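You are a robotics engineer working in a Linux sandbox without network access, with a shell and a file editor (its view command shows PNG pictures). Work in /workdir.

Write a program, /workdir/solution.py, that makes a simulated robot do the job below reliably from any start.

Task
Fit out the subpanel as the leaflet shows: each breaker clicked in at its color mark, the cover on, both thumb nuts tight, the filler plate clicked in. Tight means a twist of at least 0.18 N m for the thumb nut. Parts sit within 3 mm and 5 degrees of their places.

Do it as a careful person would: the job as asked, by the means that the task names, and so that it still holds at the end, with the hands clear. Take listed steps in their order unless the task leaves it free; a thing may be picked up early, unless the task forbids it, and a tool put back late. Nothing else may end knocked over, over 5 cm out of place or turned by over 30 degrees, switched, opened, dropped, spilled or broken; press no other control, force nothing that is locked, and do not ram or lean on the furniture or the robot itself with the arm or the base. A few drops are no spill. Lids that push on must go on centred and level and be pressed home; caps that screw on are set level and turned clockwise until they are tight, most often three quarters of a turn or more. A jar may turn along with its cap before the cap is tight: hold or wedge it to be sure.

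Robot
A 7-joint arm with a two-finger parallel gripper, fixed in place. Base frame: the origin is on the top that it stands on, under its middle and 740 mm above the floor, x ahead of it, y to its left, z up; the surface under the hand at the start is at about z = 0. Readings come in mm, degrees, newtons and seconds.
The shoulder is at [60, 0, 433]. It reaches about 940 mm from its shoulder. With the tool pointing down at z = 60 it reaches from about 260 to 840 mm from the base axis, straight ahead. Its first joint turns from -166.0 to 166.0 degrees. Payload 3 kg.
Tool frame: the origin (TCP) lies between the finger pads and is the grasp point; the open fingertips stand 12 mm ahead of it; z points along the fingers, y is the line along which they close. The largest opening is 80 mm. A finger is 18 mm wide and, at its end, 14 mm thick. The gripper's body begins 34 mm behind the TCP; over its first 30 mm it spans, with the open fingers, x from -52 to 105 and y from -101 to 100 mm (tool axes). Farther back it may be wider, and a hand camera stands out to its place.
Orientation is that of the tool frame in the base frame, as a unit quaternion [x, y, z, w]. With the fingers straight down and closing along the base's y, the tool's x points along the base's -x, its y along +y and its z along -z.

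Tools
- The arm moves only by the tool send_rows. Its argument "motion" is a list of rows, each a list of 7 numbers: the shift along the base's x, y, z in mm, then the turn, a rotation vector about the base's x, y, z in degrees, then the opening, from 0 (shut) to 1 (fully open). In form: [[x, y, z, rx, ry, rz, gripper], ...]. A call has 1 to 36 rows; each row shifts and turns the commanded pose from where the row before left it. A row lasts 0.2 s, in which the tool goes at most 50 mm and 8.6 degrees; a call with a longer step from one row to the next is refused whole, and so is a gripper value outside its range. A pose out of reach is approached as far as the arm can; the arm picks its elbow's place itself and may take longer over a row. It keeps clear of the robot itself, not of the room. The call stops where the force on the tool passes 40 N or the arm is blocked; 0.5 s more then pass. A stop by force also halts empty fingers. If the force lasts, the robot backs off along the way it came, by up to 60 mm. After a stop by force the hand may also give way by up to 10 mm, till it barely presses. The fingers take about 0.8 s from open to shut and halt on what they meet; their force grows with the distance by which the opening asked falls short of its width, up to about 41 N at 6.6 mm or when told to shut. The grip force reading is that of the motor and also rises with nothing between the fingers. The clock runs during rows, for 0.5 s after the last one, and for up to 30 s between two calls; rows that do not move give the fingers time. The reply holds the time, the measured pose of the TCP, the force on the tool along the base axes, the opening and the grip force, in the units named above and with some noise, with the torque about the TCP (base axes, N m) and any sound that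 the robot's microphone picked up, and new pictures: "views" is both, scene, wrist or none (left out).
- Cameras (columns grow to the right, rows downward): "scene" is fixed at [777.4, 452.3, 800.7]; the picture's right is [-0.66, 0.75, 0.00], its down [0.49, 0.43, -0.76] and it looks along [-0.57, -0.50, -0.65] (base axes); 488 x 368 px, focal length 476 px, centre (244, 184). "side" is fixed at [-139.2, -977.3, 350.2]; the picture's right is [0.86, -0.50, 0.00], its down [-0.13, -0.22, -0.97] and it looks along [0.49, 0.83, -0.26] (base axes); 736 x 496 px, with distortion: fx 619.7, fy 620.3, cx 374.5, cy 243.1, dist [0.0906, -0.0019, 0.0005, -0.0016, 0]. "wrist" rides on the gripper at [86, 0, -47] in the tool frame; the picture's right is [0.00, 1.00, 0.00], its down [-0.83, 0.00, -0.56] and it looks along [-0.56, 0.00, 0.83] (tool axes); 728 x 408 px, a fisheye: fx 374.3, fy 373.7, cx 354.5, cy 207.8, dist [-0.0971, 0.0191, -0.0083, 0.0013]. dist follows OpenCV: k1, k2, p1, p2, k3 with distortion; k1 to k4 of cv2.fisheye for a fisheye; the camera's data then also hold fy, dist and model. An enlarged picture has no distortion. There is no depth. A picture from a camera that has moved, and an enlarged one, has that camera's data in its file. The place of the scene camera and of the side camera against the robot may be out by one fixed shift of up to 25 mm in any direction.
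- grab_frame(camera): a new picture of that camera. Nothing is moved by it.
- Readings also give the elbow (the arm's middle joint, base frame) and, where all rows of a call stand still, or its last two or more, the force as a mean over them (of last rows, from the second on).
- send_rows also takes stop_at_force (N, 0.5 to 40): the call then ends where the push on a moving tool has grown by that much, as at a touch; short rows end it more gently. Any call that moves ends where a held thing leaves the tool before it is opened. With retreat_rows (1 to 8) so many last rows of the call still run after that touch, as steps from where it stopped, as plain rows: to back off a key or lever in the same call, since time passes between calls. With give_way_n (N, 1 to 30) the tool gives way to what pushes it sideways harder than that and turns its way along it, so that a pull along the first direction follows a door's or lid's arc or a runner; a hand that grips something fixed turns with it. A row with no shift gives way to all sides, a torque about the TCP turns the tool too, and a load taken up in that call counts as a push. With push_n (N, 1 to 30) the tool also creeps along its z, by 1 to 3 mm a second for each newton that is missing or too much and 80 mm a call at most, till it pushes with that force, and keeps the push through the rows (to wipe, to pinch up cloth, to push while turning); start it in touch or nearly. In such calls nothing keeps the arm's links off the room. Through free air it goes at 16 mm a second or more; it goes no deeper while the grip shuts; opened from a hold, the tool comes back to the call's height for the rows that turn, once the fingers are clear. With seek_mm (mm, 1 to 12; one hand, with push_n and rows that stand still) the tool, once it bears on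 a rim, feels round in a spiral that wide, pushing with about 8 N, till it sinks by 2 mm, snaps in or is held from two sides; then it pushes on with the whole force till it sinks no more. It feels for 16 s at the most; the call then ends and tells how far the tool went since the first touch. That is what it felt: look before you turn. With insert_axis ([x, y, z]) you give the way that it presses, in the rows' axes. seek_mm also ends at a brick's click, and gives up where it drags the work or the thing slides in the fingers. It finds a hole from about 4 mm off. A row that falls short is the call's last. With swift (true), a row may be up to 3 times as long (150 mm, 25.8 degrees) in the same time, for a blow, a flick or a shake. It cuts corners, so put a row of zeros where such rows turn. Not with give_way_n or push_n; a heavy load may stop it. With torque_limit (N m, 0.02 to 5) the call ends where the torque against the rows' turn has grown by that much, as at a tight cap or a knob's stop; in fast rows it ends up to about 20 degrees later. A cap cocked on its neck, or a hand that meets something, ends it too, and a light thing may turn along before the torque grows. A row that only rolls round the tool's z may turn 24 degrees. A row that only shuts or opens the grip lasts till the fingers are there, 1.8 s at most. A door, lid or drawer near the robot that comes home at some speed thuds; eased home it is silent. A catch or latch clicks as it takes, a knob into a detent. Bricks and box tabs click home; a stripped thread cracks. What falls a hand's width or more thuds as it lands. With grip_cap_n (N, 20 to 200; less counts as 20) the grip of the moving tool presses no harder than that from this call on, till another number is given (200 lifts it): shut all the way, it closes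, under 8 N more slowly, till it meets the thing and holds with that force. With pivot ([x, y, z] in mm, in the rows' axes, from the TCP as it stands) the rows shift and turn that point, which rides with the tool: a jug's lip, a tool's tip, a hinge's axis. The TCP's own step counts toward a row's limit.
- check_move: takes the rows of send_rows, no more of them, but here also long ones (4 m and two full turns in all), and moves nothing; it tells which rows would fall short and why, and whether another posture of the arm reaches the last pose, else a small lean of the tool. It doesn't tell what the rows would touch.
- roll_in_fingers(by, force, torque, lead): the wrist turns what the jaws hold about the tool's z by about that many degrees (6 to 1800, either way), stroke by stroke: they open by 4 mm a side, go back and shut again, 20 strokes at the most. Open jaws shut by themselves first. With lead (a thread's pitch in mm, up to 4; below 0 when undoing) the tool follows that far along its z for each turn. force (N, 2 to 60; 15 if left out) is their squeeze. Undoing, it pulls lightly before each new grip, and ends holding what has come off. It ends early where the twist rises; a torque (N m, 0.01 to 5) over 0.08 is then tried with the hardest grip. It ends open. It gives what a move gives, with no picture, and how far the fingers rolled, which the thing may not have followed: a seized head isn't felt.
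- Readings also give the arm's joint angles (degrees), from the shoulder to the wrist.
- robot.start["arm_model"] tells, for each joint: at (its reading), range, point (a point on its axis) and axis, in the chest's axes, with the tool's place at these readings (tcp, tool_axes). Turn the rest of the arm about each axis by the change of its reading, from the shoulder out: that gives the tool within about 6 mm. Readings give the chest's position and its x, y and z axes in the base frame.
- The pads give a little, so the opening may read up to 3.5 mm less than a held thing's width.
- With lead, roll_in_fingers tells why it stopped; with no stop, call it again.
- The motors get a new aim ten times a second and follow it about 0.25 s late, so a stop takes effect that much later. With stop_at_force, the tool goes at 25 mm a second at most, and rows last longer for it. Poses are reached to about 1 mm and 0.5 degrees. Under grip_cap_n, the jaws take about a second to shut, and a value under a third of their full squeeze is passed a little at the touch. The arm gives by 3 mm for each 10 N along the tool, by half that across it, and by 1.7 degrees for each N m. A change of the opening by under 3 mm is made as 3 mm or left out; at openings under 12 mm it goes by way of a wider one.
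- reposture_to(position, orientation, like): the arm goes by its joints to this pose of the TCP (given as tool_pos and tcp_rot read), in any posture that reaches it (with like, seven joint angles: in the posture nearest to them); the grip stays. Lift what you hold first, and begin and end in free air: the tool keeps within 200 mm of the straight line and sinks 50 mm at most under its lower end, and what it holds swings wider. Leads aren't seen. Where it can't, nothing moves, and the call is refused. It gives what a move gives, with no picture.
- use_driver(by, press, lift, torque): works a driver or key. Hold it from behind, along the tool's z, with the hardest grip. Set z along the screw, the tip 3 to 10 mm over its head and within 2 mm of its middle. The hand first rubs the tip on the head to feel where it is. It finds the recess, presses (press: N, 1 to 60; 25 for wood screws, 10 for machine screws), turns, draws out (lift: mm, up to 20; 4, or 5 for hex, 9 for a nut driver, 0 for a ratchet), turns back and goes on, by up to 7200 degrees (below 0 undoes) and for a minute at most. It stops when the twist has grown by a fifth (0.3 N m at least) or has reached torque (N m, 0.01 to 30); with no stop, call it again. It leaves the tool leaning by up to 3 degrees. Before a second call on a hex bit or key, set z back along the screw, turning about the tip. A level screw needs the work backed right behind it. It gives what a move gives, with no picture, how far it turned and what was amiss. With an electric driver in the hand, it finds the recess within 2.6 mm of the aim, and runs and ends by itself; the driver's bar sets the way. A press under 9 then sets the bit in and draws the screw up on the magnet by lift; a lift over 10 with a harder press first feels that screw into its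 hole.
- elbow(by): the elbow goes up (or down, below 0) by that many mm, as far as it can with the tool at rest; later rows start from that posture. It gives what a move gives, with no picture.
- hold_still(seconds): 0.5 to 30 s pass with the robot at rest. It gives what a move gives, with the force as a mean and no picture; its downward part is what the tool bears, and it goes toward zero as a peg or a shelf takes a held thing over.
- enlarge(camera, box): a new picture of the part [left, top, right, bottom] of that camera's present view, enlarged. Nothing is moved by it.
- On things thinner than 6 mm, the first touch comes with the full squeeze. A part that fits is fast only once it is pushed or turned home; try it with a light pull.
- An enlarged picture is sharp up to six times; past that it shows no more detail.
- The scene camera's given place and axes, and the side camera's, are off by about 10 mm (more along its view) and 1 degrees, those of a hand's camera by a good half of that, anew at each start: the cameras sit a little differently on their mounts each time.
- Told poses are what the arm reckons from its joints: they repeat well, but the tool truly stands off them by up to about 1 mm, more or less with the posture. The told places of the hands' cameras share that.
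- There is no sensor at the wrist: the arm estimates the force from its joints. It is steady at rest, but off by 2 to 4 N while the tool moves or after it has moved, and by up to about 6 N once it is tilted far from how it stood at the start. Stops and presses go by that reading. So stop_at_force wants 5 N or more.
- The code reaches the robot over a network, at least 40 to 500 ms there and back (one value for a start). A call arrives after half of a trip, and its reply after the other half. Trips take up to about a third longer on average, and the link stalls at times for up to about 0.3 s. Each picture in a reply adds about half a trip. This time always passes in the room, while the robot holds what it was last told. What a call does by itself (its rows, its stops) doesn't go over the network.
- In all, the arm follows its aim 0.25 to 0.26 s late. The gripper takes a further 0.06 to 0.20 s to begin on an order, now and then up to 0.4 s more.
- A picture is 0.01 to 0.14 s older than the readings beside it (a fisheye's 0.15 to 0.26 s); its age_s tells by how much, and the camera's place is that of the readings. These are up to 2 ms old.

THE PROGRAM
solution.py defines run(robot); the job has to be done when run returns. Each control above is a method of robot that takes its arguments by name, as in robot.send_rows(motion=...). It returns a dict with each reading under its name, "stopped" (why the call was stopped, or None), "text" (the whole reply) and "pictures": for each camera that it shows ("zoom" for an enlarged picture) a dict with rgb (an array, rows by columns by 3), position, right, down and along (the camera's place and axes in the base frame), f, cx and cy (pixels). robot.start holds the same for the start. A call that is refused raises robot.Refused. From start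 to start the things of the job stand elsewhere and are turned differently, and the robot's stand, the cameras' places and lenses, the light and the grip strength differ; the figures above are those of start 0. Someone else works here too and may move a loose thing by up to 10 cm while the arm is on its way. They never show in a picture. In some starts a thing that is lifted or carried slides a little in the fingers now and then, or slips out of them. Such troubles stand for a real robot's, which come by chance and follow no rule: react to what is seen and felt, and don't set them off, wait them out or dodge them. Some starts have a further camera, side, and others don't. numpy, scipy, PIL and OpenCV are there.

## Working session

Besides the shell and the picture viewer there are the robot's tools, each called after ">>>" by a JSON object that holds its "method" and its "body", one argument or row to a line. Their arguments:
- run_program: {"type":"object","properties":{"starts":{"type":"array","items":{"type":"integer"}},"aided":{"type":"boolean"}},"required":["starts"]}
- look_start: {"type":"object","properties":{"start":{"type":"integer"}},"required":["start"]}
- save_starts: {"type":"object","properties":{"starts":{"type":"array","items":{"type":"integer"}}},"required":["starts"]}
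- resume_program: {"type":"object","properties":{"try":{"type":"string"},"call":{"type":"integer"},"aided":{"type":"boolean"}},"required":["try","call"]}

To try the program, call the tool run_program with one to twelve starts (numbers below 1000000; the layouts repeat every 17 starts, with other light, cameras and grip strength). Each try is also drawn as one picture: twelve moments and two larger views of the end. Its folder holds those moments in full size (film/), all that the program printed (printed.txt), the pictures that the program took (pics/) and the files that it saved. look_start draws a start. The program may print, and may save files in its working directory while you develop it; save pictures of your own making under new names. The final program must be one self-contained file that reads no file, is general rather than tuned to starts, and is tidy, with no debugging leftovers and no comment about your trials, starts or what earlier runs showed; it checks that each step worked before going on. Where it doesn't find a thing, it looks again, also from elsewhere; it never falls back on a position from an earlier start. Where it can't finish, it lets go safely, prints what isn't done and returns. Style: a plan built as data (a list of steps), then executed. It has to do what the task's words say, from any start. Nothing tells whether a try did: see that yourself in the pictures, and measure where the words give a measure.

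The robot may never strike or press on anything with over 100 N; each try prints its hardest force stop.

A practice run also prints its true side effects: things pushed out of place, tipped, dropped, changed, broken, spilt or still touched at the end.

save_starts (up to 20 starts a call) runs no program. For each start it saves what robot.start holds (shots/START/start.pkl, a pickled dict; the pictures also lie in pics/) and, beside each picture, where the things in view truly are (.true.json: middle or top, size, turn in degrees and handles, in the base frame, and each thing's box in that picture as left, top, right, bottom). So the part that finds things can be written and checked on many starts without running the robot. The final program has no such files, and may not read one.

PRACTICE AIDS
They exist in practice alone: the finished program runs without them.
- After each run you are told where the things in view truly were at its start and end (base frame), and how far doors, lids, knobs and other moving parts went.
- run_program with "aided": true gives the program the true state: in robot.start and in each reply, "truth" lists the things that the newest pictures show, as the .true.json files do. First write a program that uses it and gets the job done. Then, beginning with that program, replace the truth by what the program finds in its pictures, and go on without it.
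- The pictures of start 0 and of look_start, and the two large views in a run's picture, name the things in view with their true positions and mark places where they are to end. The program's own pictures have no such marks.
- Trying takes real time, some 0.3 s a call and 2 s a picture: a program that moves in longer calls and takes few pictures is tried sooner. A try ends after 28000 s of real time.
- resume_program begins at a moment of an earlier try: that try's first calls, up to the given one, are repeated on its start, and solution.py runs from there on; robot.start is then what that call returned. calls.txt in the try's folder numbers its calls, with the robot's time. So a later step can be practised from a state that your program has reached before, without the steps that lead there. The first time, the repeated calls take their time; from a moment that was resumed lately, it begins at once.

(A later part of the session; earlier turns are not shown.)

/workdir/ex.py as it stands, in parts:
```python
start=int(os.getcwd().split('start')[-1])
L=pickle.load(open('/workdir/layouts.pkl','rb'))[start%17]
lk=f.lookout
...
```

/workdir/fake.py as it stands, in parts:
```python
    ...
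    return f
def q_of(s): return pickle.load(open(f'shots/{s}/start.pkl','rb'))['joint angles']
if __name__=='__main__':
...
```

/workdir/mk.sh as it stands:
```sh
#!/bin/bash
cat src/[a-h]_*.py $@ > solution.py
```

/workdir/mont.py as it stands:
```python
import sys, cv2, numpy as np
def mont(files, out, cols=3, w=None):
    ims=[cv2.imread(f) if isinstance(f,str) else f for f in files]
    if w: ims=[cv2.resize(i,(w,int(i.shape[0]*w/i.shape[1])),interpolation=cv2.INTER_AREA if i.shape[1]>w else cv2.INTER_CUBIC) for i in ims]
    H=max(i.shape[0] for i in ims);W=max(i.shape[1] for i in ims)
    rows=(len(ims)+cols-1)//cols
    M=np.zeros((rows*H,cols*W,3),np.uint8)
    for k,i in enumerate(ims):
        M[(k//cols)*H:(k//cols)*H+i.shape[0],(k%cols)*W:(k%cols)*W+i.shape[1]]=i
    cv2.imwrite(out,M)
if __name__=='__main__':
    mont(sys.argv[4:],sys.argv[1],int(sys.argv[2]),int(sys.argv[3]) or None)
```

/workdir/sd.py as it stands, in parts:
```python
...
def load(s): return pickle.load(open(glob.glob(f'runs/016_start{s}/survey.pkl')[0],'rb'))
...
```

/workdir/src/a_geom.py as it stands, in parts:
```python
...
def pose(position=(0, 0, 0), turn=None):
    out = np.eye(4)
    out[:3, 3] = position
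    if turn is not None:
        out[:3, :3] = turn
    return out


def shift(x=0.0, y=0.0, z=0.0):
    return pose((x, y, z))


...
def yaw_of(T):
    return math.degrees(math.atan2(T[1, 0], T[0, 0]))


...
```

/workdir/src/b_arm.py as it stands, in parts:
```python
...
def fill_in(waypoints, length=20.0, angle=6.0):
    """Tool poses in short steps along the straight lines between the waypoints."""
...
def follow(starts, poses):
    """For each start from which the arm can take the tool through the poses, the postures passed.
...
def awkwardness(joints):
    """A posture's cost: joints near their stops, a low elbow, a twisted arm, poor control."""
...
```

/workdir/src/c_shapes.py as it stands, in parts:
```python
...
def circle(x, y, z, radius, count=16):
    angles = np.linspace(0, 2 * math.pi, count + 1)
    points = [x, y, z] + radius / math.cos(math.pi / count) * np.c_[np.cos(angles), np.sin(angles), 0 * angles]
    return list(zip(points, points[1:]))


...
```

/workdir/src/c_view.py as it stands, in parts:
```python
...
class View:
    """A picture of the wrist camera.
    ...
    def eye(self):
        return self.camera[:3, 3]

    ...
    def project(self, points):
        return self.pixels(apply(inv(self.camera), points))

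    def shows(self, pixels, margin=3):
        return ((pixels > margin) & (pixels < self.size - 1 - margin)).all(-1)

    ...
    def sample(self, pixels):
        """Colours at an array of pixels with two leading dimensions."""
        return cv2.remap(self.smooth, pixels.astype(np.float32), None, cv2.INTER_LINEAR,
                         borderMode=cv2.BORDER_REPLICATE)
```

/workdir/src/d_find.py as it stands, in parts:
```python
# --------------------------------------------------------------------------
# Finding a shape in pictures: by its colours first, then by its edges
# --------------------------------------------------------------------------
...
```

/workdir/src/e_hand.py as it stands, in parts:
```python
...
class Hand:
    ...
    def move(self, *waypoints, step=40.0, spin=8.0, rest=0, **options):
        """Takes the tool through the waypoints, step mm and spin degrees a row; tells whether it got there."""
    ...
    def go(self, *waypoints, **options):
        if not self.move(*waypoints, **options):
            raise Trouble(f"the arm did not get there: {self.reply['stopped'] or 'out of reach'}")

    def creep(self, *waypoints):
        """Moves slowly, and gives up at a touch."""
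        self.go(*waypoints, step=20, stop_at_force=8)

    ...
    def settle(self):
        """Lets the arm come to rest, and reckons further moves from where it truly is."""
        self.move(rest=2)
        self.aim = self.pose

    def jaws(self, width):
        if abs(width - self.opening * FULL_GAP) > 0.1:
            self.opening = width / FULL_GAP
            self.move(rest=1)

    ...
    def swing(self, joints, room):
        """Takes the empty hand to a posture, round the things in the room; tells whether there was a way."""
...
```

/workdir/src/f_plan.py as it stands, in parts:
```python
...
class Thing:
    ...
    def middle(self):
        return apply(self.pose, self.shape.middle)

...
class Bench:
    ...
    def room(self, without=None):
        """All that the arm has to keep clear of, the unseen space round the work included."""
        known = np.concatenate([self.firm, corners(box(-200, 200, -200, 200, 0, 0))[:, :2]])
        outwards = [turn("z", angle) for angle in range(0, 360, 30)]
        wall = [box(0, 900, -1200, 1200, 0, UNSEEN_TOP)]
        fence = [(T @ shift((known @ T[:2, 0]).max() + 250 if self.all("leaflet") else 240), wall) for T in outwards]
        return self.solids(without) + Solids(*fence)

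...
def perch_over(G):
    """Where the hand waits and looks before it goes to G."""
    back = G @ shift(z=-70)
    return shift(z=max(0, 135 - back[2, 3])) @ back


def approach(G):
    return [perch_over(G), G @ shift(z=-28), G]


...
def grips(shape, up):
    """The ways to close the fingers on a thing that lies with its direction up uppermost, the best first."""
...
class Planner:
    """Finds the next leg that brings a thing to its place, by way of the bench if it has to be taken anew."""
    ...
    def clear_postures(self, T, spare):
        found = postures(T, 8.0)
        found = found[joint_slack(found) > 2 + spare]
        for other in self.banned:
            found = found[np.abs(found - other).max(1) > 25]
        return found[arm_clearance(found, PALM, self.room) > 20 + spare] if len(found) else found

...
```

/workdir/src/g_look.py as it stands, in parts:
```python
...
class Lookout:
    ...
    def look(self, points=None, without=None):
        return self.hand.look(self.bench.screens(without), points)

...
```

View /workdir/runs/025_start3021/film.png

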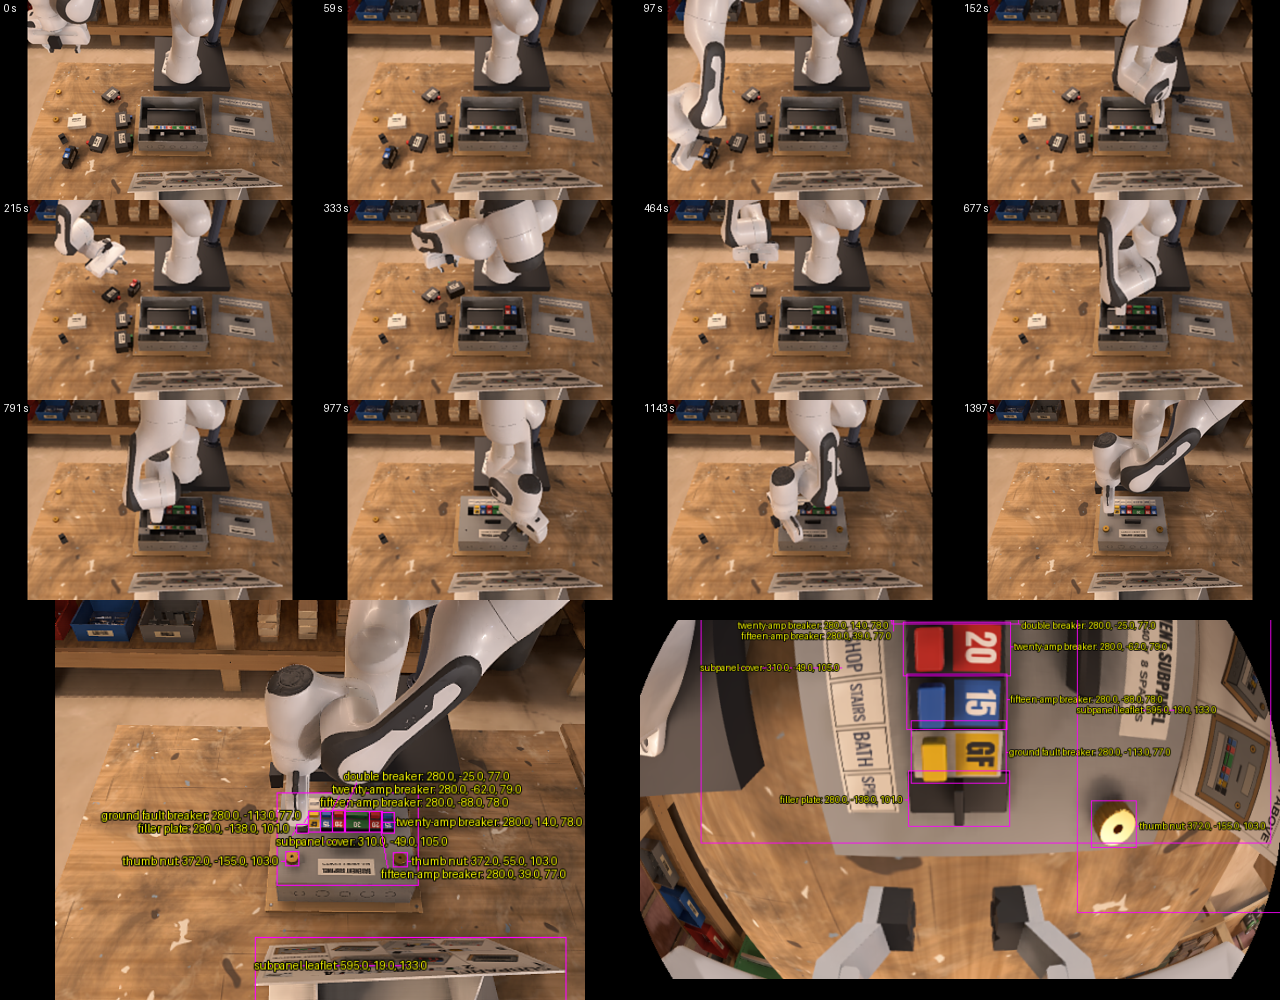

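```bash
cd /workdir && cat dev.py; cat src/c_view.py src/c_shapes.py; ls shots
```

```text
import sys,glob,pickle,time,json
for f in ('a_geom','b_arm','c_view','c_shapes','d_find','e_hand','f_plan','g_look','h_job'): exec(open(f'src/{f}.py').read())
from mont import mont
np.set_printoptions(suppress=True,precision=2,linewidth=170)
KIND={'fif':'blue breaker','twe':'red breaker','dou':'green breaker','gro':'yellow breaker','fil':'filler plate','thu':'thumb nut'}
def draw(view,items,w=None):
    im=(255*(view.rgb[:,:,::-1]/255.)**.75).astype(np.uint8).copy()
    for shape,T in items:
        P,_=edge_points(shape,2.); ok=~rays_blocked(apply(inv(T),view.eye),P,shape.boxes)
        for u in view.project(apply(T,P[ok])): cv2.circle(im,(int(round(u[0]*8)),int(round(u[1]*8))),8,(0,255,0),-1,cv2.LINE_AA,3)
    return im if w is None else cv2.resize(im,(w,w*im.shape[0]//im.shape[1]),interpolation=cv2.INTER_AREA)
def runpic(run,k,mount=np.eye(4),screens=()):
    fs=sorted(f for f in glob.glob(f'runs/{run}/pics/*.png') if '000_' not in f)
    f=fs[k-1]; p=json.load(open(f[:-3]+'json')); p['rgb']=cv2.imread(f)[:,:,::-1].copy()
    return View(p,mount,screens)
def state(run,n=None):
    fs=sorted(glob.glob(f'runs/{run}/state_*.pkl'),key=lambda s:int(s.split('_')[-1][:-4]))
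    return pickle.load(open(fs[0] if n is None else f'runs/{run}/state_{n}.pkl','rb'))


# --------------------------------------------------------------------------
# Pictures
# --------------------------------------------------------------------------

CAMERA_ON_TOOL = shift(86, 0, -47) @ turn("y", -34.2) @ turn("z", 90)


class View:
    """A picture of the wrist camera.

    mount corrects the camera's told place; screens are (pose, boxes) pairs that hide what is behind them."""

    def __init__(self, picture, mount, screens=()):
        self.screens = list(screens)
        self.rgb = picture["rgb"]
        self.size = np.array(self.rgb.shape[1::-1])
        axes = np.array([picture["right"], picture["down"], picture["along"]], float).T
        self.told = pose(picture["position"], square_up(axes))
        self.camera = self.told @ mount
        self.focal = np.array([picture["f"], picture.get("fy", picture["f"])])
        self.centre = np.array([picture["cx"], picture["cy"]])
        self.fisheye = picture["dist"] if picture.get("model") == "fisheye" else None
        self.smooth = cv2.GaussianBlur(self.rgb.astype(np.float32), (0, 0), 0.8)

    @property
    def eye(self):
        return self.camera[:3, 3]

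    def pixels(self, points):
        """Where points in the camera's frame show."""
        if self.fisheye is None:
            return self.centre + self.focal * points[..., :2] / np.maximum(points[..., 2:], 1e-3)
        off_axis = np.maximum(np.linalg.norm(points[..., :2], axis=-1, keepdims=True), 1e-9)
        angle = np.minimum(np.arctan2(off_axis, points[..., 2:]), 1.4)
        bent = angle * np.polyval([*self.fisheye[::-1], 1], angle ** 2)
        return self.centre + self.focal * points[..., :2] * bent / off_axis

    def project(self, points):
        return self.pixels(apply(inv(self.camera), points))

    def shows(self, pixels, margin=3):
        return ((pixels > margin) & (pixels < self.size - 1 - margin)).all(-1)

    def hides(self, points):
        hidden = np.zeros(points.shape[:-1], bool)
        for T, boxes in self.screens:
            back = inv(T)
            blocked = rays_blocked(apply(back, self.eye), apply(back, points.reshape(-1, 3)), boxes, slack=-1.5)
            hidden |= blocked.reshape(hidden.shape)
        return hidden

    def grain(self, points):
        """Millimetres to a pixel at the points."""
        return np.linalg.norm(points - self.eye, axis=-1) / self.focal[0]

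    def sample(self, pixels):
        """Colours at an array of pixels with two leading dimensions."""
        return cv2.remap(self.smooth, pixels.astype(np.float32), None, cv2.INTER_LINEAR,
                         borderMode=cv2.BORDER_REPLICATE)


# --------------------------------------------------------------------------
# The things of the job: boxes and labels, each in a frame on its underside
# --------------------------------------------------------------------------

def outline(b):
    """The edges of a box, or of a flat one."""
    points = np.unique(corners(b), axis=0)
    return [(p, q) for k, p in enumerate(points) for q in points[:k] if (p != q).sum() == 1]


def circle(x, y, z, radius, count=16):
    angles = np.linspace(0, 2 * math.pi, count + 1)
    points = [x, y, z] + radius / math.cos(math.pi / count) * np.c_[np.cos(angles), np.sin(angles), 0 * angles]
    return list(zip(points, points[1:]))


@dataclass
class Pinch:
    """A place for the pads: the axis along which they close, the width there, the point between
    them, and the height of a ledge that the fingers have to stay above."""
    axis: int
    width: float
    point: tuple
    ledge: float = -math.inf


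class Shape:
    """blocks and labels are (paint, box) pairs; a label is a flat box on a block's face.

    extras are boxes to keep clear of that are not looked for; the first pinch is the one for fitting;
    rests are the turns in which the thing lies still, upright first."""

    def __init__(self, blocks, labels=(), lines=None, more_lines=(), extras=(), pinches=(), rests=(),
                 grain=5.0, round=False):
        self.boxes = [b for _, b in blocks]
        self.bounds = np.array([np.min(self.boxes, (0, 1)), np.max(self.boxes, (0, 1))])
        self.middle = self.bounds.mean(0)
        self.bulk = [self.bounds] if round else self.boxes + list(extras)
        self.pinches, self.round = pinches, round
        if lines is None:
            lines = [edge for _, b in (*blocks, *labels) for edge in outline(b)]
        self.edges = np.array([*lines, *more_lines], float)
        spots = [spot for paint, b in blocks for spot in self.face_spots(paint, b, labels, grain)]
        self.spots, self.normals, self.paints = map(np.array, zip(*spots))
        self.rests = [self.resting(T) for T in rests or [np.eye(4)]]

    def resting(self, T):
        """T's turn, with the middle over the origin and the lowest corner at height zero."""
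        lowest = min(apply(T, corners(b))[:, 2].min() for b in self.boxes)
        return shift(*-apply(T, self.middle)[:2], -lowest) @ T

    @staticmethod
    def face_spots(paint, b, labels, grain):
        """Points spread over a block's faces, each with its normal times its area, and its paint."""
        size = b[1] - b[0]
        counts = np.maximum(1, np.round(size / grain)).astype(int)
        ticks = [lo + (np.arange(n) + 0.5) * length / n for lo, length, n in zip(b[0], size, counts)]
        for axis in range(3):
            area = np.delete(size / counts, axis).prod()
            for side, sign in ((0, -1), (1, 1)):
                grid = np.meshgrid(*ticks[:axis], b[side, axis], *ticks[axis + 1:])
                for point in np.stack(grid, -1).reshape(-1, 3):
                    under = [name for name, (lo, hi) in labels if ((point > lo - 0.4) & (point < hi + 0.4)).all()]
                    yield point, sign * area * np.eye(3)[axis], (under or [paint])[-1]


ALL_SIDES = [np.eye(4), turn("y", 90), turn("y", -90), turn("x", 90), turn("x", -90)]
COLOURS = ("blue", "red", "green", "yellow")
PITCH = 25.4
SHOULDER_TOP, NOSE_TOP, NOSE_HALF = 49.5, 63.5, 21.0


def breaker_shape(colour, poles, body="black", handle_top=74.0):
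    half = poles * PITCH / 2 - 0.4
    sides = [("white", box(x, x, -24, 20, 17.6, 41.6)) for x in (-half, half)] if body == "black" else []
    return Shape([(body, box(-half, half, -38, 38, 0, SHOULDER_TOP)),
                  (body, box(-half, half, -NOSE_HALF, NOSE_HALF, SHOULDER_TOP, NOSE_TOP)),
                  (colour, box(3.3 - half, half - 3.3, -16, -5.3, NOSE_TOP, handle_top))],
                 [(colour, box(1.3 - half, half - 1.3, -1, 20.5, 63.8, 63.8)), *sides],
                 pinches=[Pinch(1, 2 * NOSE_HALF, (0, 0, 56.5), SHOULDER_TOP), Pinch(0, 2 * half, (0, 0, 50)),
                          Pinch(2, NOSE_TOP, (0, 10, NOSE_TOP / 2)),
                          *[Pinch(2, SHOULDER_TOP, (0, y, SHOULDER_TOP / 2)) for y in (-33, 33)]],
                 rests=ALL_SIDES)


RIM, SEAT, SLOT_Y, STUD_TOP = 92.0, 40.0, -30.0, 104.0
STUDS = ((-105.0, 62.0), (105.0, 62.0))
COVER_TOP, FILLER_SEAT = 3.0, 88.0
MARKS = (("blue", 1), ("red", 1), ("green", 2), ("red", 1), ("blue", 1), ("yellow", 1))


def slot_x(first, poles=1):
    return (first + poles / 2 - 4) * PITCH


def panel_shape():
    firsts = np.cumsum([0] + [poles for _, poles in MARKS])
    cells = [(colour, box(slot_x(k, 0) + 1.16, slot_x(k + poles, 0) - 1.16, 18.1, 33.9, 57.4, 57.4))
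             for k, (colour, poles) in zip(firsts, MARKS)]
    strip = box(-101.7, 101.7, 17, 35, 50, 57.4)
    walls = [box(-135, 135, y, y + 3, 9, RIM) for y in (-110, 107)] + [box(x, x + 3, -110, 110, 9, RIM) for x in (-135, 132)]
    lugs = [box(x, x + 41.1, 48, 76, RIM - 3, RIM - 0.3) for x in (-132, 90.9)]
    flats = [box(-135, 135, -110, 110, RIM, RIM), box(-132, 132, -107, 107, RIM, RIM),
             *[b.clip(b[1] * [0, 0, 1] - [999, 999, 0]) for b in (strip, *lugs)], *[b for _, b in cells]]
    return Shape([*[("grey", b) for b in walls + lugs], ("black", box(-132, 132, -107, 107, 9, SEAT)), ("white", strip)],
                 cells, lines=[edge for b in flats for edge in outline(b)], grain=12.0,
                 extras=[box(-160, 160, -135, 135, 0, 9), *[box(x - 3, x + 3, y - 3, y + 3, RIM, STUD_TOP) for x, y in STUDS]])


def cover_shape():
    window = box(-102.4, 102.4, -52.2, -7.8, COVER_TOP, COVER_TOP)
    labels = [("white", box(-55, 55, 57, 93, COVER_TOP, COVER_TOP)), ("white", box(-102, 102, -94, -64, COVER_TOP, COVER_TOP))]
    bar = box(-30, 30, 22, 32, COVER_TOP, 25)
    sheets = [box(-135, 135, -110, -52.2, 0, COVER_TOP), box(-135, 135, -7.8, 110, 0, COVER_TOP),
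              *[box(x, x + 32.6, -52.2, -7.8, 0, COVER_TOP) for x in (-135, 102.4)]]
    flats = [box(-135, 135, -110, 110, COVER_TOP, COVER_TOP), window, bar, *[b for _, b in labels]]
    return Shape([*[("grey", b) for b in sheets], ("black", bar)], labels,
                 lines=[edge for b in flats for edge in outline(b)],
                 more_lines=[edge for x, y in STUDS for edge in circle(x, y, COVER_TOP, 3.6, 8)],
                 pinches=[Pinch(1, 10, (0, 27, 17), COVER_TOP)], grain=12.0)


def nut_shape():
    blocks = [box(-9.1, 9.1, -9.1, 9.1, 0, 16)] + [
        b for lo, hi in ((-12.2, -9.1), (9.1, 12.2)) for b in (box(lo, hi, -4.5, 4.5, 0, 16), box(-4.5, 4.5, lo, hi, 0, 16))]
    return Shape([("brass", b) for b in blocks], [("hole", box(-2, 2, -2, 2, z, z)) for z in (0, 16)],
                 lines=[edge for z in (0, 16) for radius, count in ((12.3, 24), (3.25, 12))
                        for edge in circle(0, 0, z, radius, count)],
                 pinches=[Pinch(1, 25, (0, 0, 15))], grain=2.6, round=True)


SHAPES = {
    "blue breaker": breaker_shape("blue", 1),
    "red breaker": breaker_shape("red", 1, handle_top=75.5),
    "green breaker": breaker_shape("green", 2),
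    "yellow breaker": breaker_shape("yellow", 1, body="white"),
    "filler plate": Shape([("black", box(-12.1, 12.1, -21.6, 21.6, 0, 7)), ("black", box(-12.1, 12.1, -26, 26, 7, 9.3)),
                           ("black", box(-10, 10, -2.2, 2.2, 9.3, 24.5))],
                          pinches=[Pinch(1, 4.4, (0, 0, 18), 9.3), Pinch(0, 24.2, (0, 0, 8))],
                          rests=ALL_SIDES[:3], grain=4.0),
    "thumb nut": nut_shape(),
    "cover": cover_shape(),
    "panel": panel_shape(),
    "leaflet": Shape([("paper", box(-210, 210, -152, 152, 0, 2))], lines=outline(box(-210, 210, -152, 152, 2, 2)),
                     extras=[box(-210, 210, -152, 60, -175, 0)], rests=[turn("x", 60.5)], grain=20.0),
}
0
1
10
1000
1001
1002
102
11
12
13
14
15
16
17
2
21
3
34
38
4
5
51
6
68
7
8
85
9
999999
```

```bash
cd /workdir && cat > ortho.py <<'E'
exec(open('dev.py').read())
L=pickle.load(open('layouts.pkl','rb'))
ims=[]
for s in range(17):
    p=pickle.load(open(f'shots/{s}/start.pkl','rb'))['pictures']['scene']
    v=View(p,np.eye(4))
    xs=np.arange(-400,1000,4.); ys=np.arange(-1000,1000,4.)
    G=np.stack([*np.meshgrid(xs[::-1],ys[::-1],indexing='ij'),np.zeros((len(xs),len(ys)))],-1)
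    u=v.project(G); im=v.sample(u); im[~v.shows(u)]=0
    im=np.ascontiguousarray(im[:,:,::-1].astype(np.uint8))
    px=lambda p:(int((ys[-1]-p[1])/4),int((xs[-1]-p[0])/4))
    for x in (-200,-100,0): cv2.line(im,px((x,-1000)),px((x,1000)),(255,255,0) if x else (0,0,255),1)
    for k,T in L[s]:
        cv2.circle(im,px(Thing(k,T).middle),3,(0,255,0),-1)
    cv2.putText(im,str(s),(5,25),0,.9,(255,255,255),2)
    ims.append(im)
    print(s,np.min([Thing(k,T).middle[0] for k,T in L[s]]).round(),[ (T[:2,3].round(),round(yaw_of(T))) for k,T in L[s] if k=='panel'])
ims.append(ims[0]*0)
cv2.imwrite('ortho.png',np.vstack([np.hstack(ims[k:k+3]) for k in range(0,18,3)]))
E
python3 ortho.py
```

```text
0 127.0 [(array([310., -50.]), -90)]
1 135.0 [(array([ 311., -150.]), -90)]
2 142.0 [(array([ 310., -303.]), -90)]
3 86.0 [(array([ 310., -150.]), -90)]
4 120.0 [(array([305., 150.]), -90)]
5 7.0 [(array([350., 315.]), 0)]
6 112.0 [(array([ 310., -250.]), -90)]
7 69.0 [(array([ 331., -141.]), -90)]
8 112.0 [(array([ 344., -111.]), -89)]
9 8.0 [(array([ 303., -295.]), -90)]
10 83.0 [(array([305., -56.]), -88)]
11 -7.0 [(array([345., 305.]), 0)]
12 116.0 [(array([345.,  11.]), -90)]
13 42.0 [(array([350., 305.]), 0)]
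14 12.0 [(array([ 348., -196.]), 0)]
15 16.0 [(array([345., 255.]), 0)]
16 60.0 [(array([ 306., -220.]), -89)]
```

View /workdir/ortho.png

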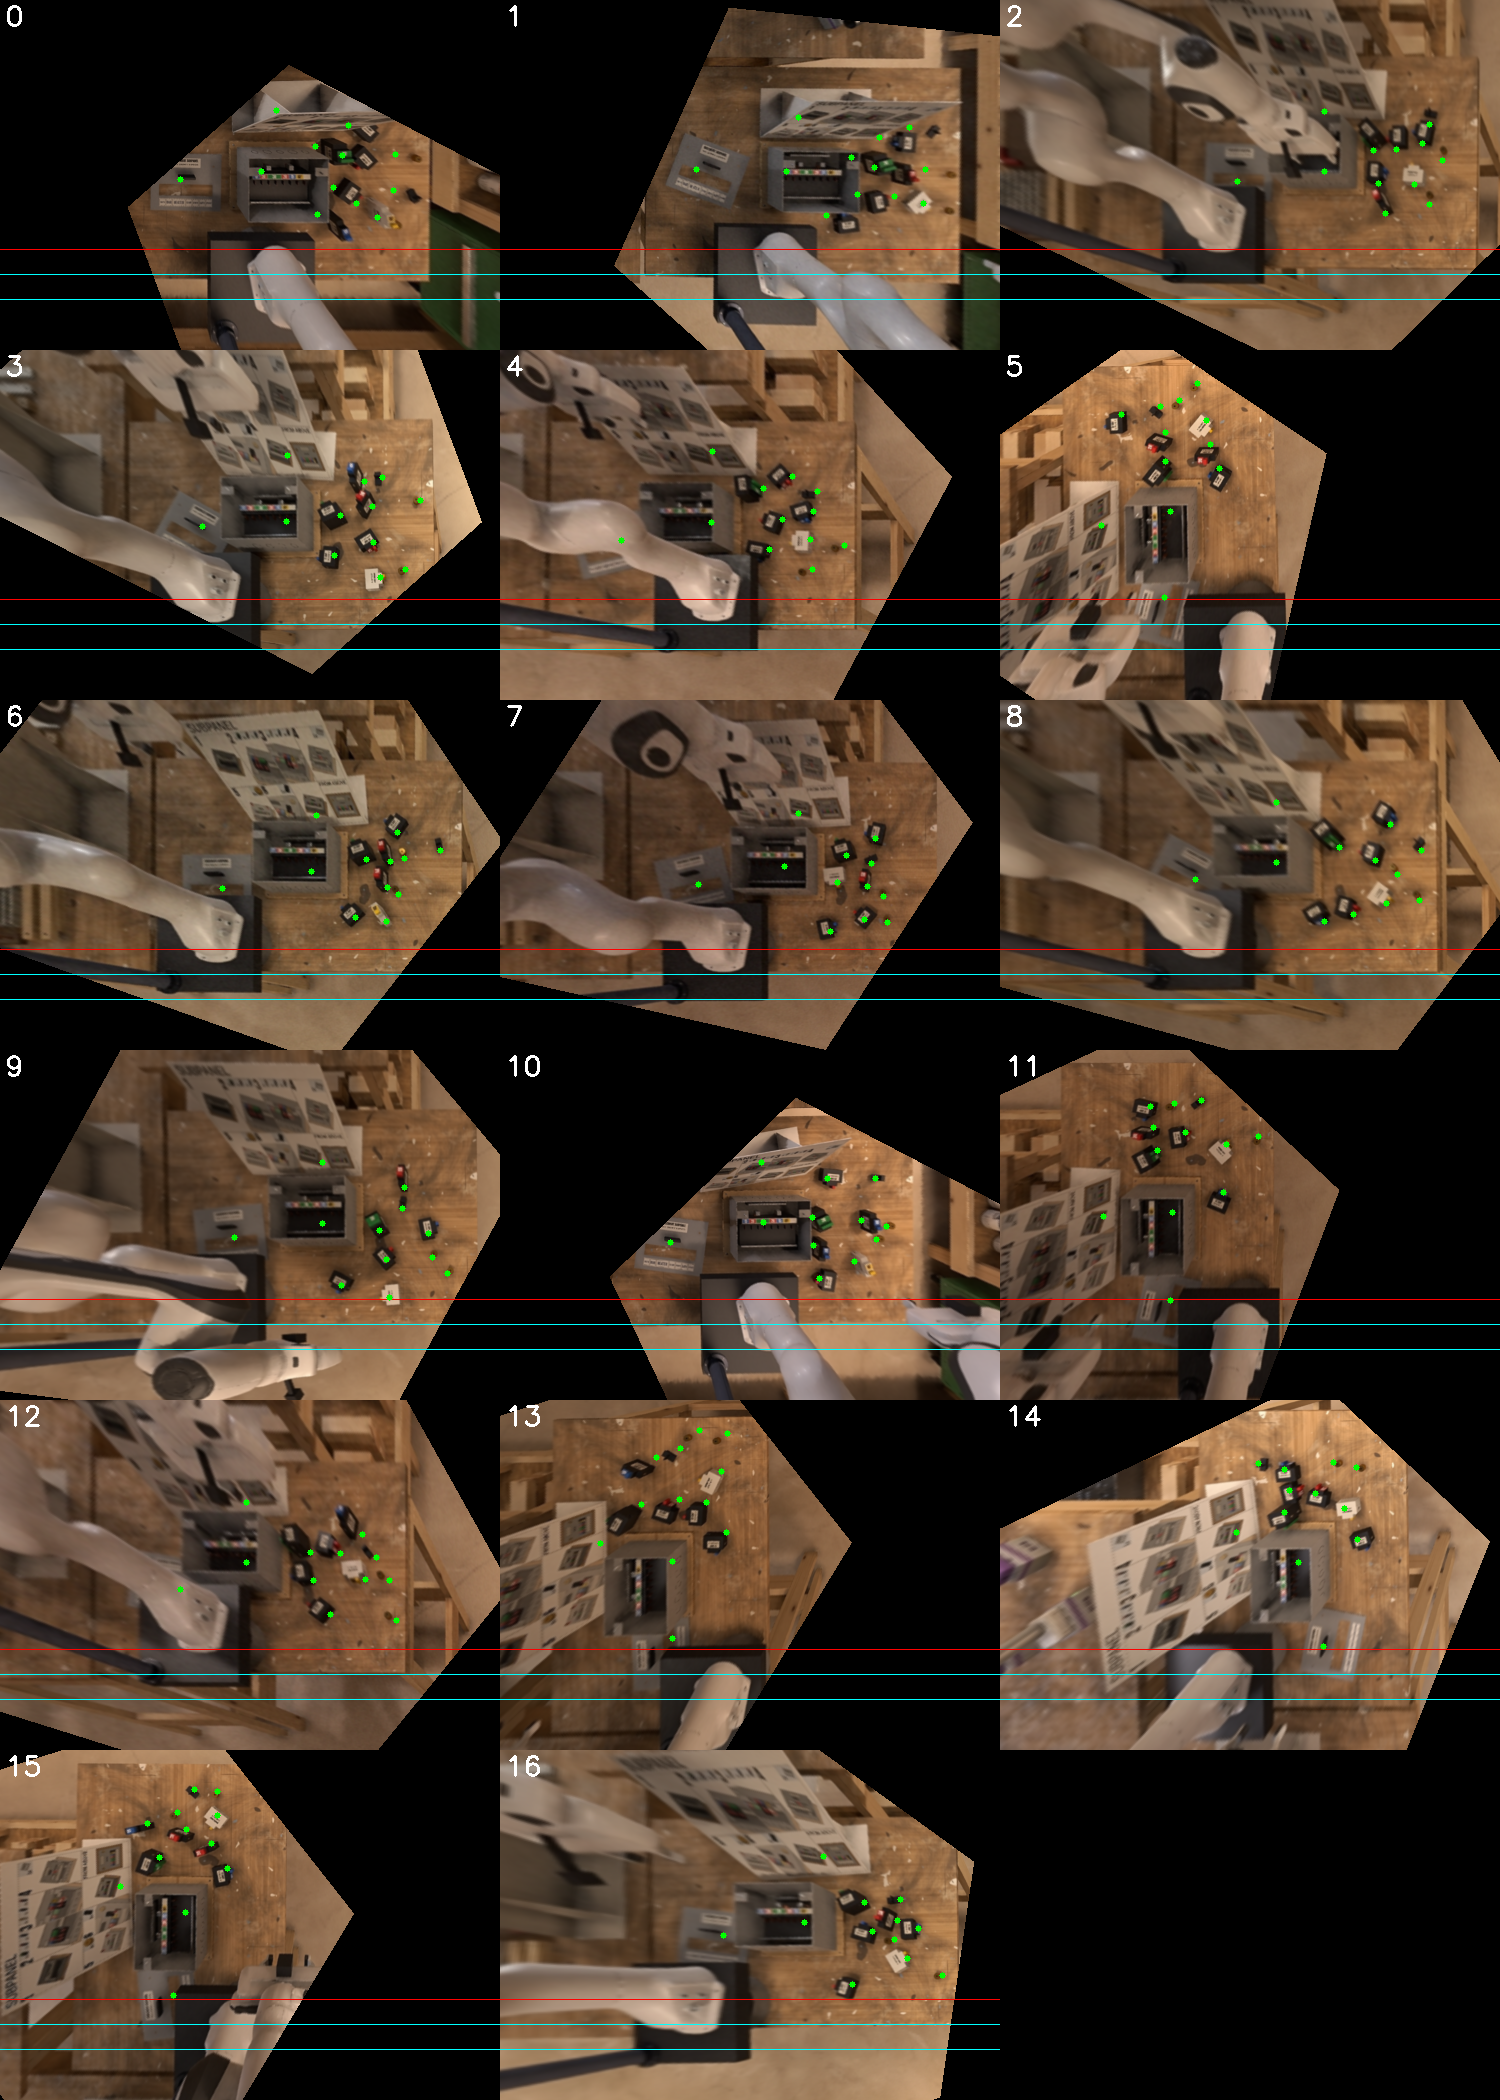

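```bash
cd /workdir && sed -n 396,400p runs/025_start3021/calls.txt | cut -c1-120; grep -e 'STEP the yellow' runs/025_start2016/log.txt; ls runs/025_start2016/state_*; cat > exp_press.py <<'E'
f.bench.things=[Thing(*t) for t in st['things']]; f.bench.firm=st['firm']; f.hand.mount=st['mount']; f.hand.opening=st['opening']; f.lookout.look()
def tell():
    hand.look([])
    print('  truth',[(t['name'][:3],t['centre'],t['tilt']) for t in (robot.truth or []) if 'breaker' in t['name']])
for th in [t for t in f.bench.things if t.fitted]:
    pl=Planner(f.bench,th,[th.pose]); opts=[]
    for g in grips(th.shape,(0.,0.,1.)):
        if g.fitting:
            G=th.pose@g.hold
            for q in pl.clear_postures(perch_over(G),0): 
                p=follow(q,fill_in(approach(G)))
                if len(p): opts.append((awkwardness(p[0]).max()+np.abs(q-hand.joints).max()/10,q,G))
    _,q,G=min(opts,key=lambda o:o[0])
    hand.jaws(47.5); hand.swing(q,f.bench.room()); tell()
    hand.creep(shift(z=8)@G); hand.settle(); hand.sounds=''
    for force,step in ((8,1),(22,2),(34,3)):
        hand.move(shift(z=-18)@G,step=step,stop_at_force=force); hand.settle()
        print(th.kind,th.pose[:3,3].round(1),force,(hand.pose[:3,3]-G[:3,3]).round(2),hand.force,repr(hand.sounds))
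    hand.go(perch_over(G))
tell()
E
echo '{"state":"/workdir/runs/025_start3021/state_398.pkl","exp":"/workdir/exp_press.py"}' > opt.json; ./mk.sh wrap.py
```

```text
396 805.7 s send_rows
397 807.0 s send_rows
398 808.7 s send_rows
399 810.6 s send_rows
400 817.1 s reposture_to
[276 t482 p41] STEP the yellow breaker at slot 7 True real 1392
runs/025_start2016/state_101.pkl
runs/025_start2016/state_124.pkl
runs/025_start2016/state_151.pkl
runs/025_start2016/state_170.pkl
runs/025_start2016/state_189.pkl
runs/025_start2016/state_212.pkl
runs/025_start2016/state_231.pkl
runs/025_start2016/state_253.pkl
runs/025_start2016/state_276.pkl
runs/025_start2016/state_297.pkl
runs/025_start2016/state_39.pkl
runs/025_start2016/state_400.pkl
runs/025_start2016/state_513.pkl
runs/025_start2016/state_61.pkl
runs/025_start2016/state_81.pkl
```

>>> {"method": "resume_program", "body": {
  "try": "025_start3021",
  "call": 398,
  "aided": true
}}

```text
start 3021: the program ran to its end; ended at 938 s after 75 calls; force stops 2, the hardest at 48 N; side effects: none; picture: runs/026_start3021/film.png
truly, at the start (base frame, mm): subpanel cover middle [239.0, 274.0, 13.0], turned -99.0 degrees; fifteen-amp breaker middle [273.0, -258.0, 12.0], turned 133.0 degrees; twenty-amp breaker middle [138.0, -326.0, 12.0], turned 85.0 degrees; double breaker middle [385.0, -246.0, 25.0], turned -131.0 degrees; twenty-amp breaker middle [384.0, -365.0, 12.0], turned -71.0 degrees; fifteen-amp breaker middle [458.0, -452.0, 37.0], turned -99.0 degrees; ground fault breaker middle [277.0, -464.0, 12.0], turned -140.0 degrees; thumb nut middle [116.0, -591.0, 8.0], turned -11.0 degrees; thumb nut middle [274.0, -562.0, 8.0], turned 108.0 degrees; filler plate middle [367.0, -508.0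, 13.0], turned 127.0 degrees
truly, at the end (base frame, mm): subpanel cover middle [239.0, 274.0, 13.0], turned -99.0 degrees; fifteen-amp breaker middle [280.0, -88.0, 77.0], turned -91.0 degrees; twenty-amp breaker middle [280.0, -63.0, 78.0], turned -91.0 degrees; double breaker middle [280.0, -25.0, 77.0], turned -91.0 degrees; twenty-amp breaker middle [280.0, 14.0, 78.0], turned -91.0 degrees; fifteen-amp breaker middle [280.0, 39.0, 77.0], turned -90.0 degrees; ground fault breaker middle [280.0, -113.0, 77.0], turned -90.0 degrees; thumb nut middle [116.0, -591.0, 8.0], turned -11.0 degrees; thumb nut middle [274.0, -562.0, 8.0], turned 108.0 degrees; filler plate middle [367.0, -508.0, 13.0], turned 127.0 degrees; subpanel leaflet middle [595.0, 19.0, 133.0], turned -87.0 degrees
truly, parts that move: cordless heat gun trigger slides from 0 (shut) to 8 (open) mm: -0 at the start, -0 to -0 on the way, -0 at the end; auger drill chuck turns from 0 (shut) to 360 (open) degrees: 0 at the start, 0 to 0 on the way, 0 at the end
```

```bash
cd /workdir && cat runs/026_start3021/log.txt | cut -c1-260
```

```text
  truth [('fif', [280.0, -88.0, 78.0], 0), ('twe', [280.0, -62.0, 79.0], 0), ('dou', [280.0, -25.0, 77.0], 0), ('twe', [280.0, 14.0, 78.0], 0), ('fif', [280.0, 39.0, 77.0], 0), ('gro', [280.0, -113.0, 77.0], 0)]
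yellow breaker [ 278.2 -111.6   40. ] 8 [ 0.28 -0.34 -1.4 ] [1.01 2.06 1.48] ''
yellow breaker [ 278.2 -111.6   40. ] 22 [ 0.28 -0.34 -1.5 ] [0.15 1.5  2.37] ''
      #410 send_rows ['stopped in row 5: the force on the tool passed its limit at 42 N (the readings are from after the stop); the commanded pose is now the measured one']
yellow breaker [ 278.2 -111.6   40. ] 34 [ 0.28 -0.44 -1.5 ] [0.23 2.78 2.37] ''
  truth [('fif', [280.0, -88.0, 78.0], 0), ('twe', [280.0, -62.0, 79.0], 0), ('dou', [280.0, -25.0, 77.0], 0), ('twe', [280.0, 14.0, 78.0], 0), ('fif', [280.0, 39.0, 77.0], 0), ('gro', [280.0, -113.0, 77.0], 0)]
red breaker [278.7 -60.8  40. ] 8 [-0.08 -0.04 -0.5 ] [ 0.92 -0.84  3.02] ''
      #420 send_rows ['heard: snap', "stopped in row 4: the force on the tool changed by as much as was asked; the commanded pose now lies on the row's line, as far along as the tool got"]
red breaker [278.7 -60.8  40. ] 22 [ 0.12 -0.14 -1.7 ] [0.24 0.66 2.36] 'heard: snap'
red breaker [278.7 -60.8  40. ] 34 [ 0.12 -0.14 -1.7 ] [1.23 2.5  2.61] 'heard: snap'
  truth [('fif', [280.0, -88.0, 78.0], 0), ('twe', [280.0, -63.0, 78.0], 0), ('dou', [280.0, -25.0, 77.0], 0), ('twe', [280.0, 14.0, 78.0], 0), ('fif', [280.0, 39.0, 77.0], 0), ('gro', [280.0, -113.0, 77.0], 0)]
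blue breaker [278.4 -86.2  40. ] 8 [-0.45  0.06 -1.2 ] [1.63 0.45 0.86] ''
      #432 send_rows ['heard: pop', "stopped in row 5: the force on the tool changed by as much as was asked; the commanded pose now lies on the row's line, as far along as the tool got"]
      #433 send_rows ['heard: snap']
blue breaker [278.4 -86.2  40. ] 22 [-0.45  0.06 -1.2 ] [0.64 0.83 1.59] 'heard: popheard: snap'
blue breaker [278.4 -86.2  40. ] 34 [-0.25  0.16 -1.8 ] [1.58 2.07 3.74] 'heard: popheard: snap'
  truth [('fif', [280.0, -88.0, 77.0], 0), ('twe', [280.0, -63.0, 78.0], 0), ('dou', [280.0, -25.0, 77.0], 0), ('twe', [280.0, 14.0, 78.0], 0), ('fif', [280.0, 39.0, 77.0], 0), ('gro', [280.0, -113.0, 77.0], 0)]
red breaker [279.4  15.4  40. ] 8 [ 0.34  0.36 -1.6 ] [1.27 1.22 1.77] ''
red breaker [279.4  15.4  40. ] 22 [ 0.34  0.26 -1.6 ] [-1.    1.77  1.69] ''
red breaker [279.4  15.4  40. ] 34 [ 0.24  0.26 -1.6 ] [ 0.71  0.56 -0.04] ''
  truth [('fif', [280.0, -88.0, 77.0], 0), ('twe', [280.0, -63.0, 78.0], 0), ('dou', [280.0, -25.0, 77.0], 0), ('twe', [280.0, 14.0, 78.0], 0), ('fif', [280.0, 39.0, 77.0], 0), ('gro', [280.0, -113.0, 77.0], 0)]
green breaker [279.  -22.7  40. ] 8 [-0.12  0.36 -1.6 ] [-0.27  2.16  1.79] ''
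green breaker [279.  -22.7  40. ] 22 [-0.12  0.36 -1.6 ] [1.2  1.82 1.74] ''
green breaker [279.  -22.7  40. ] 34 [-0.22  0.26 -1.6 ] [1.03 0.8  0.14] ''
  truth [('fif', [280.0, -88.0, 77.0], 0), ('twe', [280.0, -63.0, 78.0], 0), ('dou', [280.0, -25.0, 77.0], 0), ('twe', [280.0, 14.0, 78.0], 0), ('fif', [280.0, 39.0, 77.0], 0), ('gro', [280.0, -113.0, 77.0], 0)]
blue breaker [279.6  40.8  40. ] 8 [-0.29 -0.03 -1.6 ] [0.54 3.16 0.8 ] ''
blue breaker [279.6  40.8  40. ] 22 [-0.29 -0.03 -1.6 ] [1.41 2.38 0.93] ''
blue breaker [279.6  40.8  40. ] 34 [-0.29 -0.03 -1.6 ] [0.55 2.92 2.36] ''
  truth [('fif', [280.0, -88.0, 77.0], 0), ('twe', [280.0, -63.0, 78.0], 0), ('dou', [280.0, -25.0, 77.0], 0), ('twe', [280.0, 14.0, 78.0], 0), ('fif', [280.0, 39.0, 77.0], 0), ('gro', [280.0, -113.0, 77.0], 0)]
```

```bash
cd /workdir && for d in runs/*; do [ -f $d/moves.txt ] && grep -q 'left the tool' $d/moves.txt && { echo == $d; grep 'left the tool' $d/moves.txt | sed 's/ F\[.*//' | cut -c1-150; grep -A9 'RECOVER' $d/log.txt | grep -m8 'identify.*err' | cut -c1-130; }; done; sed -n 1,103p src/a_geom.py | grep -n -e '^import' -e '^from'; grep -n -A14 'def finger_boxes' src/b_arm.py; cat sub.py
```

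```text
== runs/021_start1033
   #135 229.8 send_rows 21 [ 29.   -1.9 124.1  23.   85.9 -29.5] {} -> [401.0, 73.8, 152.4]
   #299 514.5 send_rows 21 [-138.9  -79.5   76.     0.     0.    95.4] {} -> [582.1, 155.1, 101.6]
   #318 542.2 send_rows 21 [-146.2 -121.8  124.7   82.6  -35.1  -13.9] {} -> [591.1, 189.5, 106.1]
   #335 568.1 send_rows 21 [-148.3 -127.4  124.2   81.8  -36.6  -11.8] {} -> [457.8, 77.7, 152.6]
[147 t247 p72] identify [442. 105.] ('blue breaker', array([444.,  96.,  12.]), array([-1.,  0., -0.]), 'err [1.7 1.2 0.3]')
[148 t247 p73] identify [788. 392.] ('blue breaker', array([769., 373.,  37.]), array([0., 0., 1.]), 'err [ 1.6  1.2 -0. ]')
== runs/024_start2014
   #206 374.0 send_rows 14 [180.3  98.4  93.   -0.   -0.   30. ] {} -> [110.3, -273.2, 168.2]
[212 t382 p42] identify [ 119. -296.] ('red breaker', array([ 123., -303.,   38.]), array([-0.,  0.,  1.]), 'err [ 2.5 -3.1 -0.3]'
== runs/024_start2017
   #51 91.8 send_rows 29 [ -46.5  -42.5  124.7  -63.7   12.7 -157.1] {} -> [441.7, 83.1, 126.1]
   #131 229.3 send_rows 29 [-154.9 -294.   114.5  -46.7   49.  -146.7] {} -> [601.8, 320.3, 118.6]
   #313 539.8 send_rows 16 [-21.9 229.7  92.9   0.   -0.1   0.1] {} -> [450.3, 200.9, 169.3]
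   #356 617.7 send_rows 16 [-21.6 230.3  93.    0.   -0.1  -0.3] {} -> [454.3, 74.0, 155.8]
   #378 659.1 send_rows 36 [ -89.3   -4.9  124.6  -59.     1.4 -176.5] {} -> [534.3, 55.7, 114.9]
[57 t99 p22] identify [452.  74.] ('blue breaker', array([458.,  69.,  12.]), array([ 1., -0., -0.]), 'err [2.2 0.7 0.3]')
[140 t241 p31] identify [564. 381.] ('green breaker', array([569., 368.,  25.]), array([ 1., -0., -0.]), 'err [ 1.7  1.6 -0. ]')
[323 t558 p50] identify [349. -22.] ('yellow breaker', array([352., -11.,  12.]), array([ 1.,  0., -0.]), 'err [2.3 1.2 0.3]')
[366 t635 p55] identify [510.  54.] ('yellow breaker', array([517.,  58.,  12.]), array([-1., -0., -0.]), 'err [2.1 1.9 0.3]')
[384 t667 p58] identify [540.  59.] ('yellow breaker', array([548.,  66.,  12.]), array([-1., -0., -0.]), 'err [2.1 2.1 0.3]')
== runs/025_start3022
   #111 210.1 send_rows 22 [-74.4 154.2  93.   -0.   -0.   89.6] {} -> [365.1, 161.3, 169.0]
   #171 326.3 send_rows 29 [ 176.9 -195.9   93.1   -0.1   -0.1 -150.2] {} -> [179.0, 462.4, 159.1]
[121 t227 p28] identify [351. 136.] ('red breaker', array([343., 141.,  12.]), array([ 1., -0.,  0.]), 'err [-1.   0.7  0.3]')
[182 t344 p35] identify [ 98. 460.] ('red breaker', array([102., 460.,  12.]), array([-1., -0., -0.]), 'err [-1.2  1.4 -1.7]')
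[244 t450 p43] identify [621. 365.] ('green breaker', array([621., 372.,  25.]), array([ 1.,  0., -0.]), 'err [-0.3  0.4 -0. ]')
== runs/025_start3024
   #114 183.3 send_rows 29 [  20.7   13.3  114.5   47.4   47.3 -149.5] {} -> [602.1, 111.7, 114.2]
[120 t190 p28] identify [635. 132.] ('green breaker', array([625., 124.,  25.]), array([1., 0., 0.]), 'err [ 1.1 -0.4 -0. ]')
[440 t677 p52] identify [852.  62.] ('thumb nut', array([855.,  65.,   8.]), array([-0.,  0.,  1.]), 'err [ 2.3 -0.1 -0. ]')
== runs/025_start3025
   #245 509.6 send_rows 21 [230.   47.6  93.1   0.1   0.1 120.1] {} -> [55.5, -324.2, 153.2]
   #263 544.0 send_rows 21 [  1.  -37.3 124.6  70.3  55.7 -16.9] {} -> [1.0, -291.6, 104.1]
   #343 700.1 send_rows 21 [279.8  47.   93.1   0.1   0.1 -60. ] {} -> [32.8, -357.2, 155.6]
   #401 815.2 send_rows 36 [-222.   227.5  124.1  -29.1   50.2 -179.3] {} -> [24.2, -536.5, 151.5]
[251 t517 p46] identify [  24. -317.] ('red breaker', array([  21., -311.,   12.]), array([-1., -0.,  0.]), 'err [ 1.  -2.6  0.3]'
[269 t553 p49] identify [  27. -317.] ('red breaker', array([  23., -312.,   12.]), array([-1., -0., -0.]), 'err [ 0.5 -2.2  0.3]'
[349 t707 p58] identify [ -39. -474.] ('blue breaker', array([ -35., -478.,   12.]), array([1., 0., 0.]), 'err [ 1.  -3.   0.3]')
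[411 t838 p65] identify [ 394. -609.] ('filler plate', array([ 399., -608.,   12.]), array([-0.,  0.,  1.]), 'err [ 1.8 -2.1 -0.8]
[418 t850 p70] identify [ 397. -609.] ('filler plate', array([ 400., -609.,   12.]), array([-0.,  0.,  1.]), 'err [ 2.7 -2.7 -0.8]
1:import math
2:from collections import Counter
3:from collections.abc import Callable
4:from contextlib import suppress
5:from dataclasses import dataclass
6:from functools import cache, cached_property
7:from itertools import chain, islice, product
9:import cv2
10:import numpy as np
11:from scipy.optimize import least_squares
12:from scipy.sparse.csgraph import dijkstra
13:from scipy.spatial.transform import Rotation
213:def finger_boxes(gap):
214-    half = gap / 2
215-    one = [box(-9, 9, half, half + 14, -6, FINGERTIP), box(-10, 10, half + 5, half + 20, -16, -6),
216-           box(-11, 11, half + 5, half + 27, -34, -16)]
217-    return one + [np.sort(b * [1, -1, 1], axis=0) for b in one]
218-
219-
220-PALM_BOXES = [box(-22, 22, -101, 101, -62, -34), box(-32, 32, -103, 103, -100, -62),
221-              box(-53, -20, -18, 18, -83, -40)]
222-PALM = Solids((np.eye(4), PALM_BOXES + [box(25, 85, -6, 6, -100, -62), box(-42, 42, -97, 0, -152, -105)]),
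223-              (shift(95, 0, -60) @ turn("y", -34), [box(-15, 15, -17, 17, -15, 15)]))
224-STAND_BOXES = [box(-210, 152, -132, 220, 68, 101), box(-115, 115, -115, 115, 0, 68), box(-210, -130, 135, 215, 100, 1500)]
225-STAND = Solids((np.eye(4), STAND_BOXES))
226-TRUNK_BOX = box(-100, 130, -70, 70, 100, 400)
227-
def sub(f,a,b,n=1):
    f='/workdir/'+f; s=open(f).read(); assert s.count(a)>=1,(f,a); open(f,'w').write(s.replace(a,b) if n==0 else s.replace(a,b,n))
def cut(f,a,z,b):
    """replace from a up to (not including) z"""
    f='/workdir/'+f; s=open(f).read(); i=s.index(a); j=s.index(z,i+1) if z else len(s); open(f,'w').write(s[:i]+b+s[j:])
```

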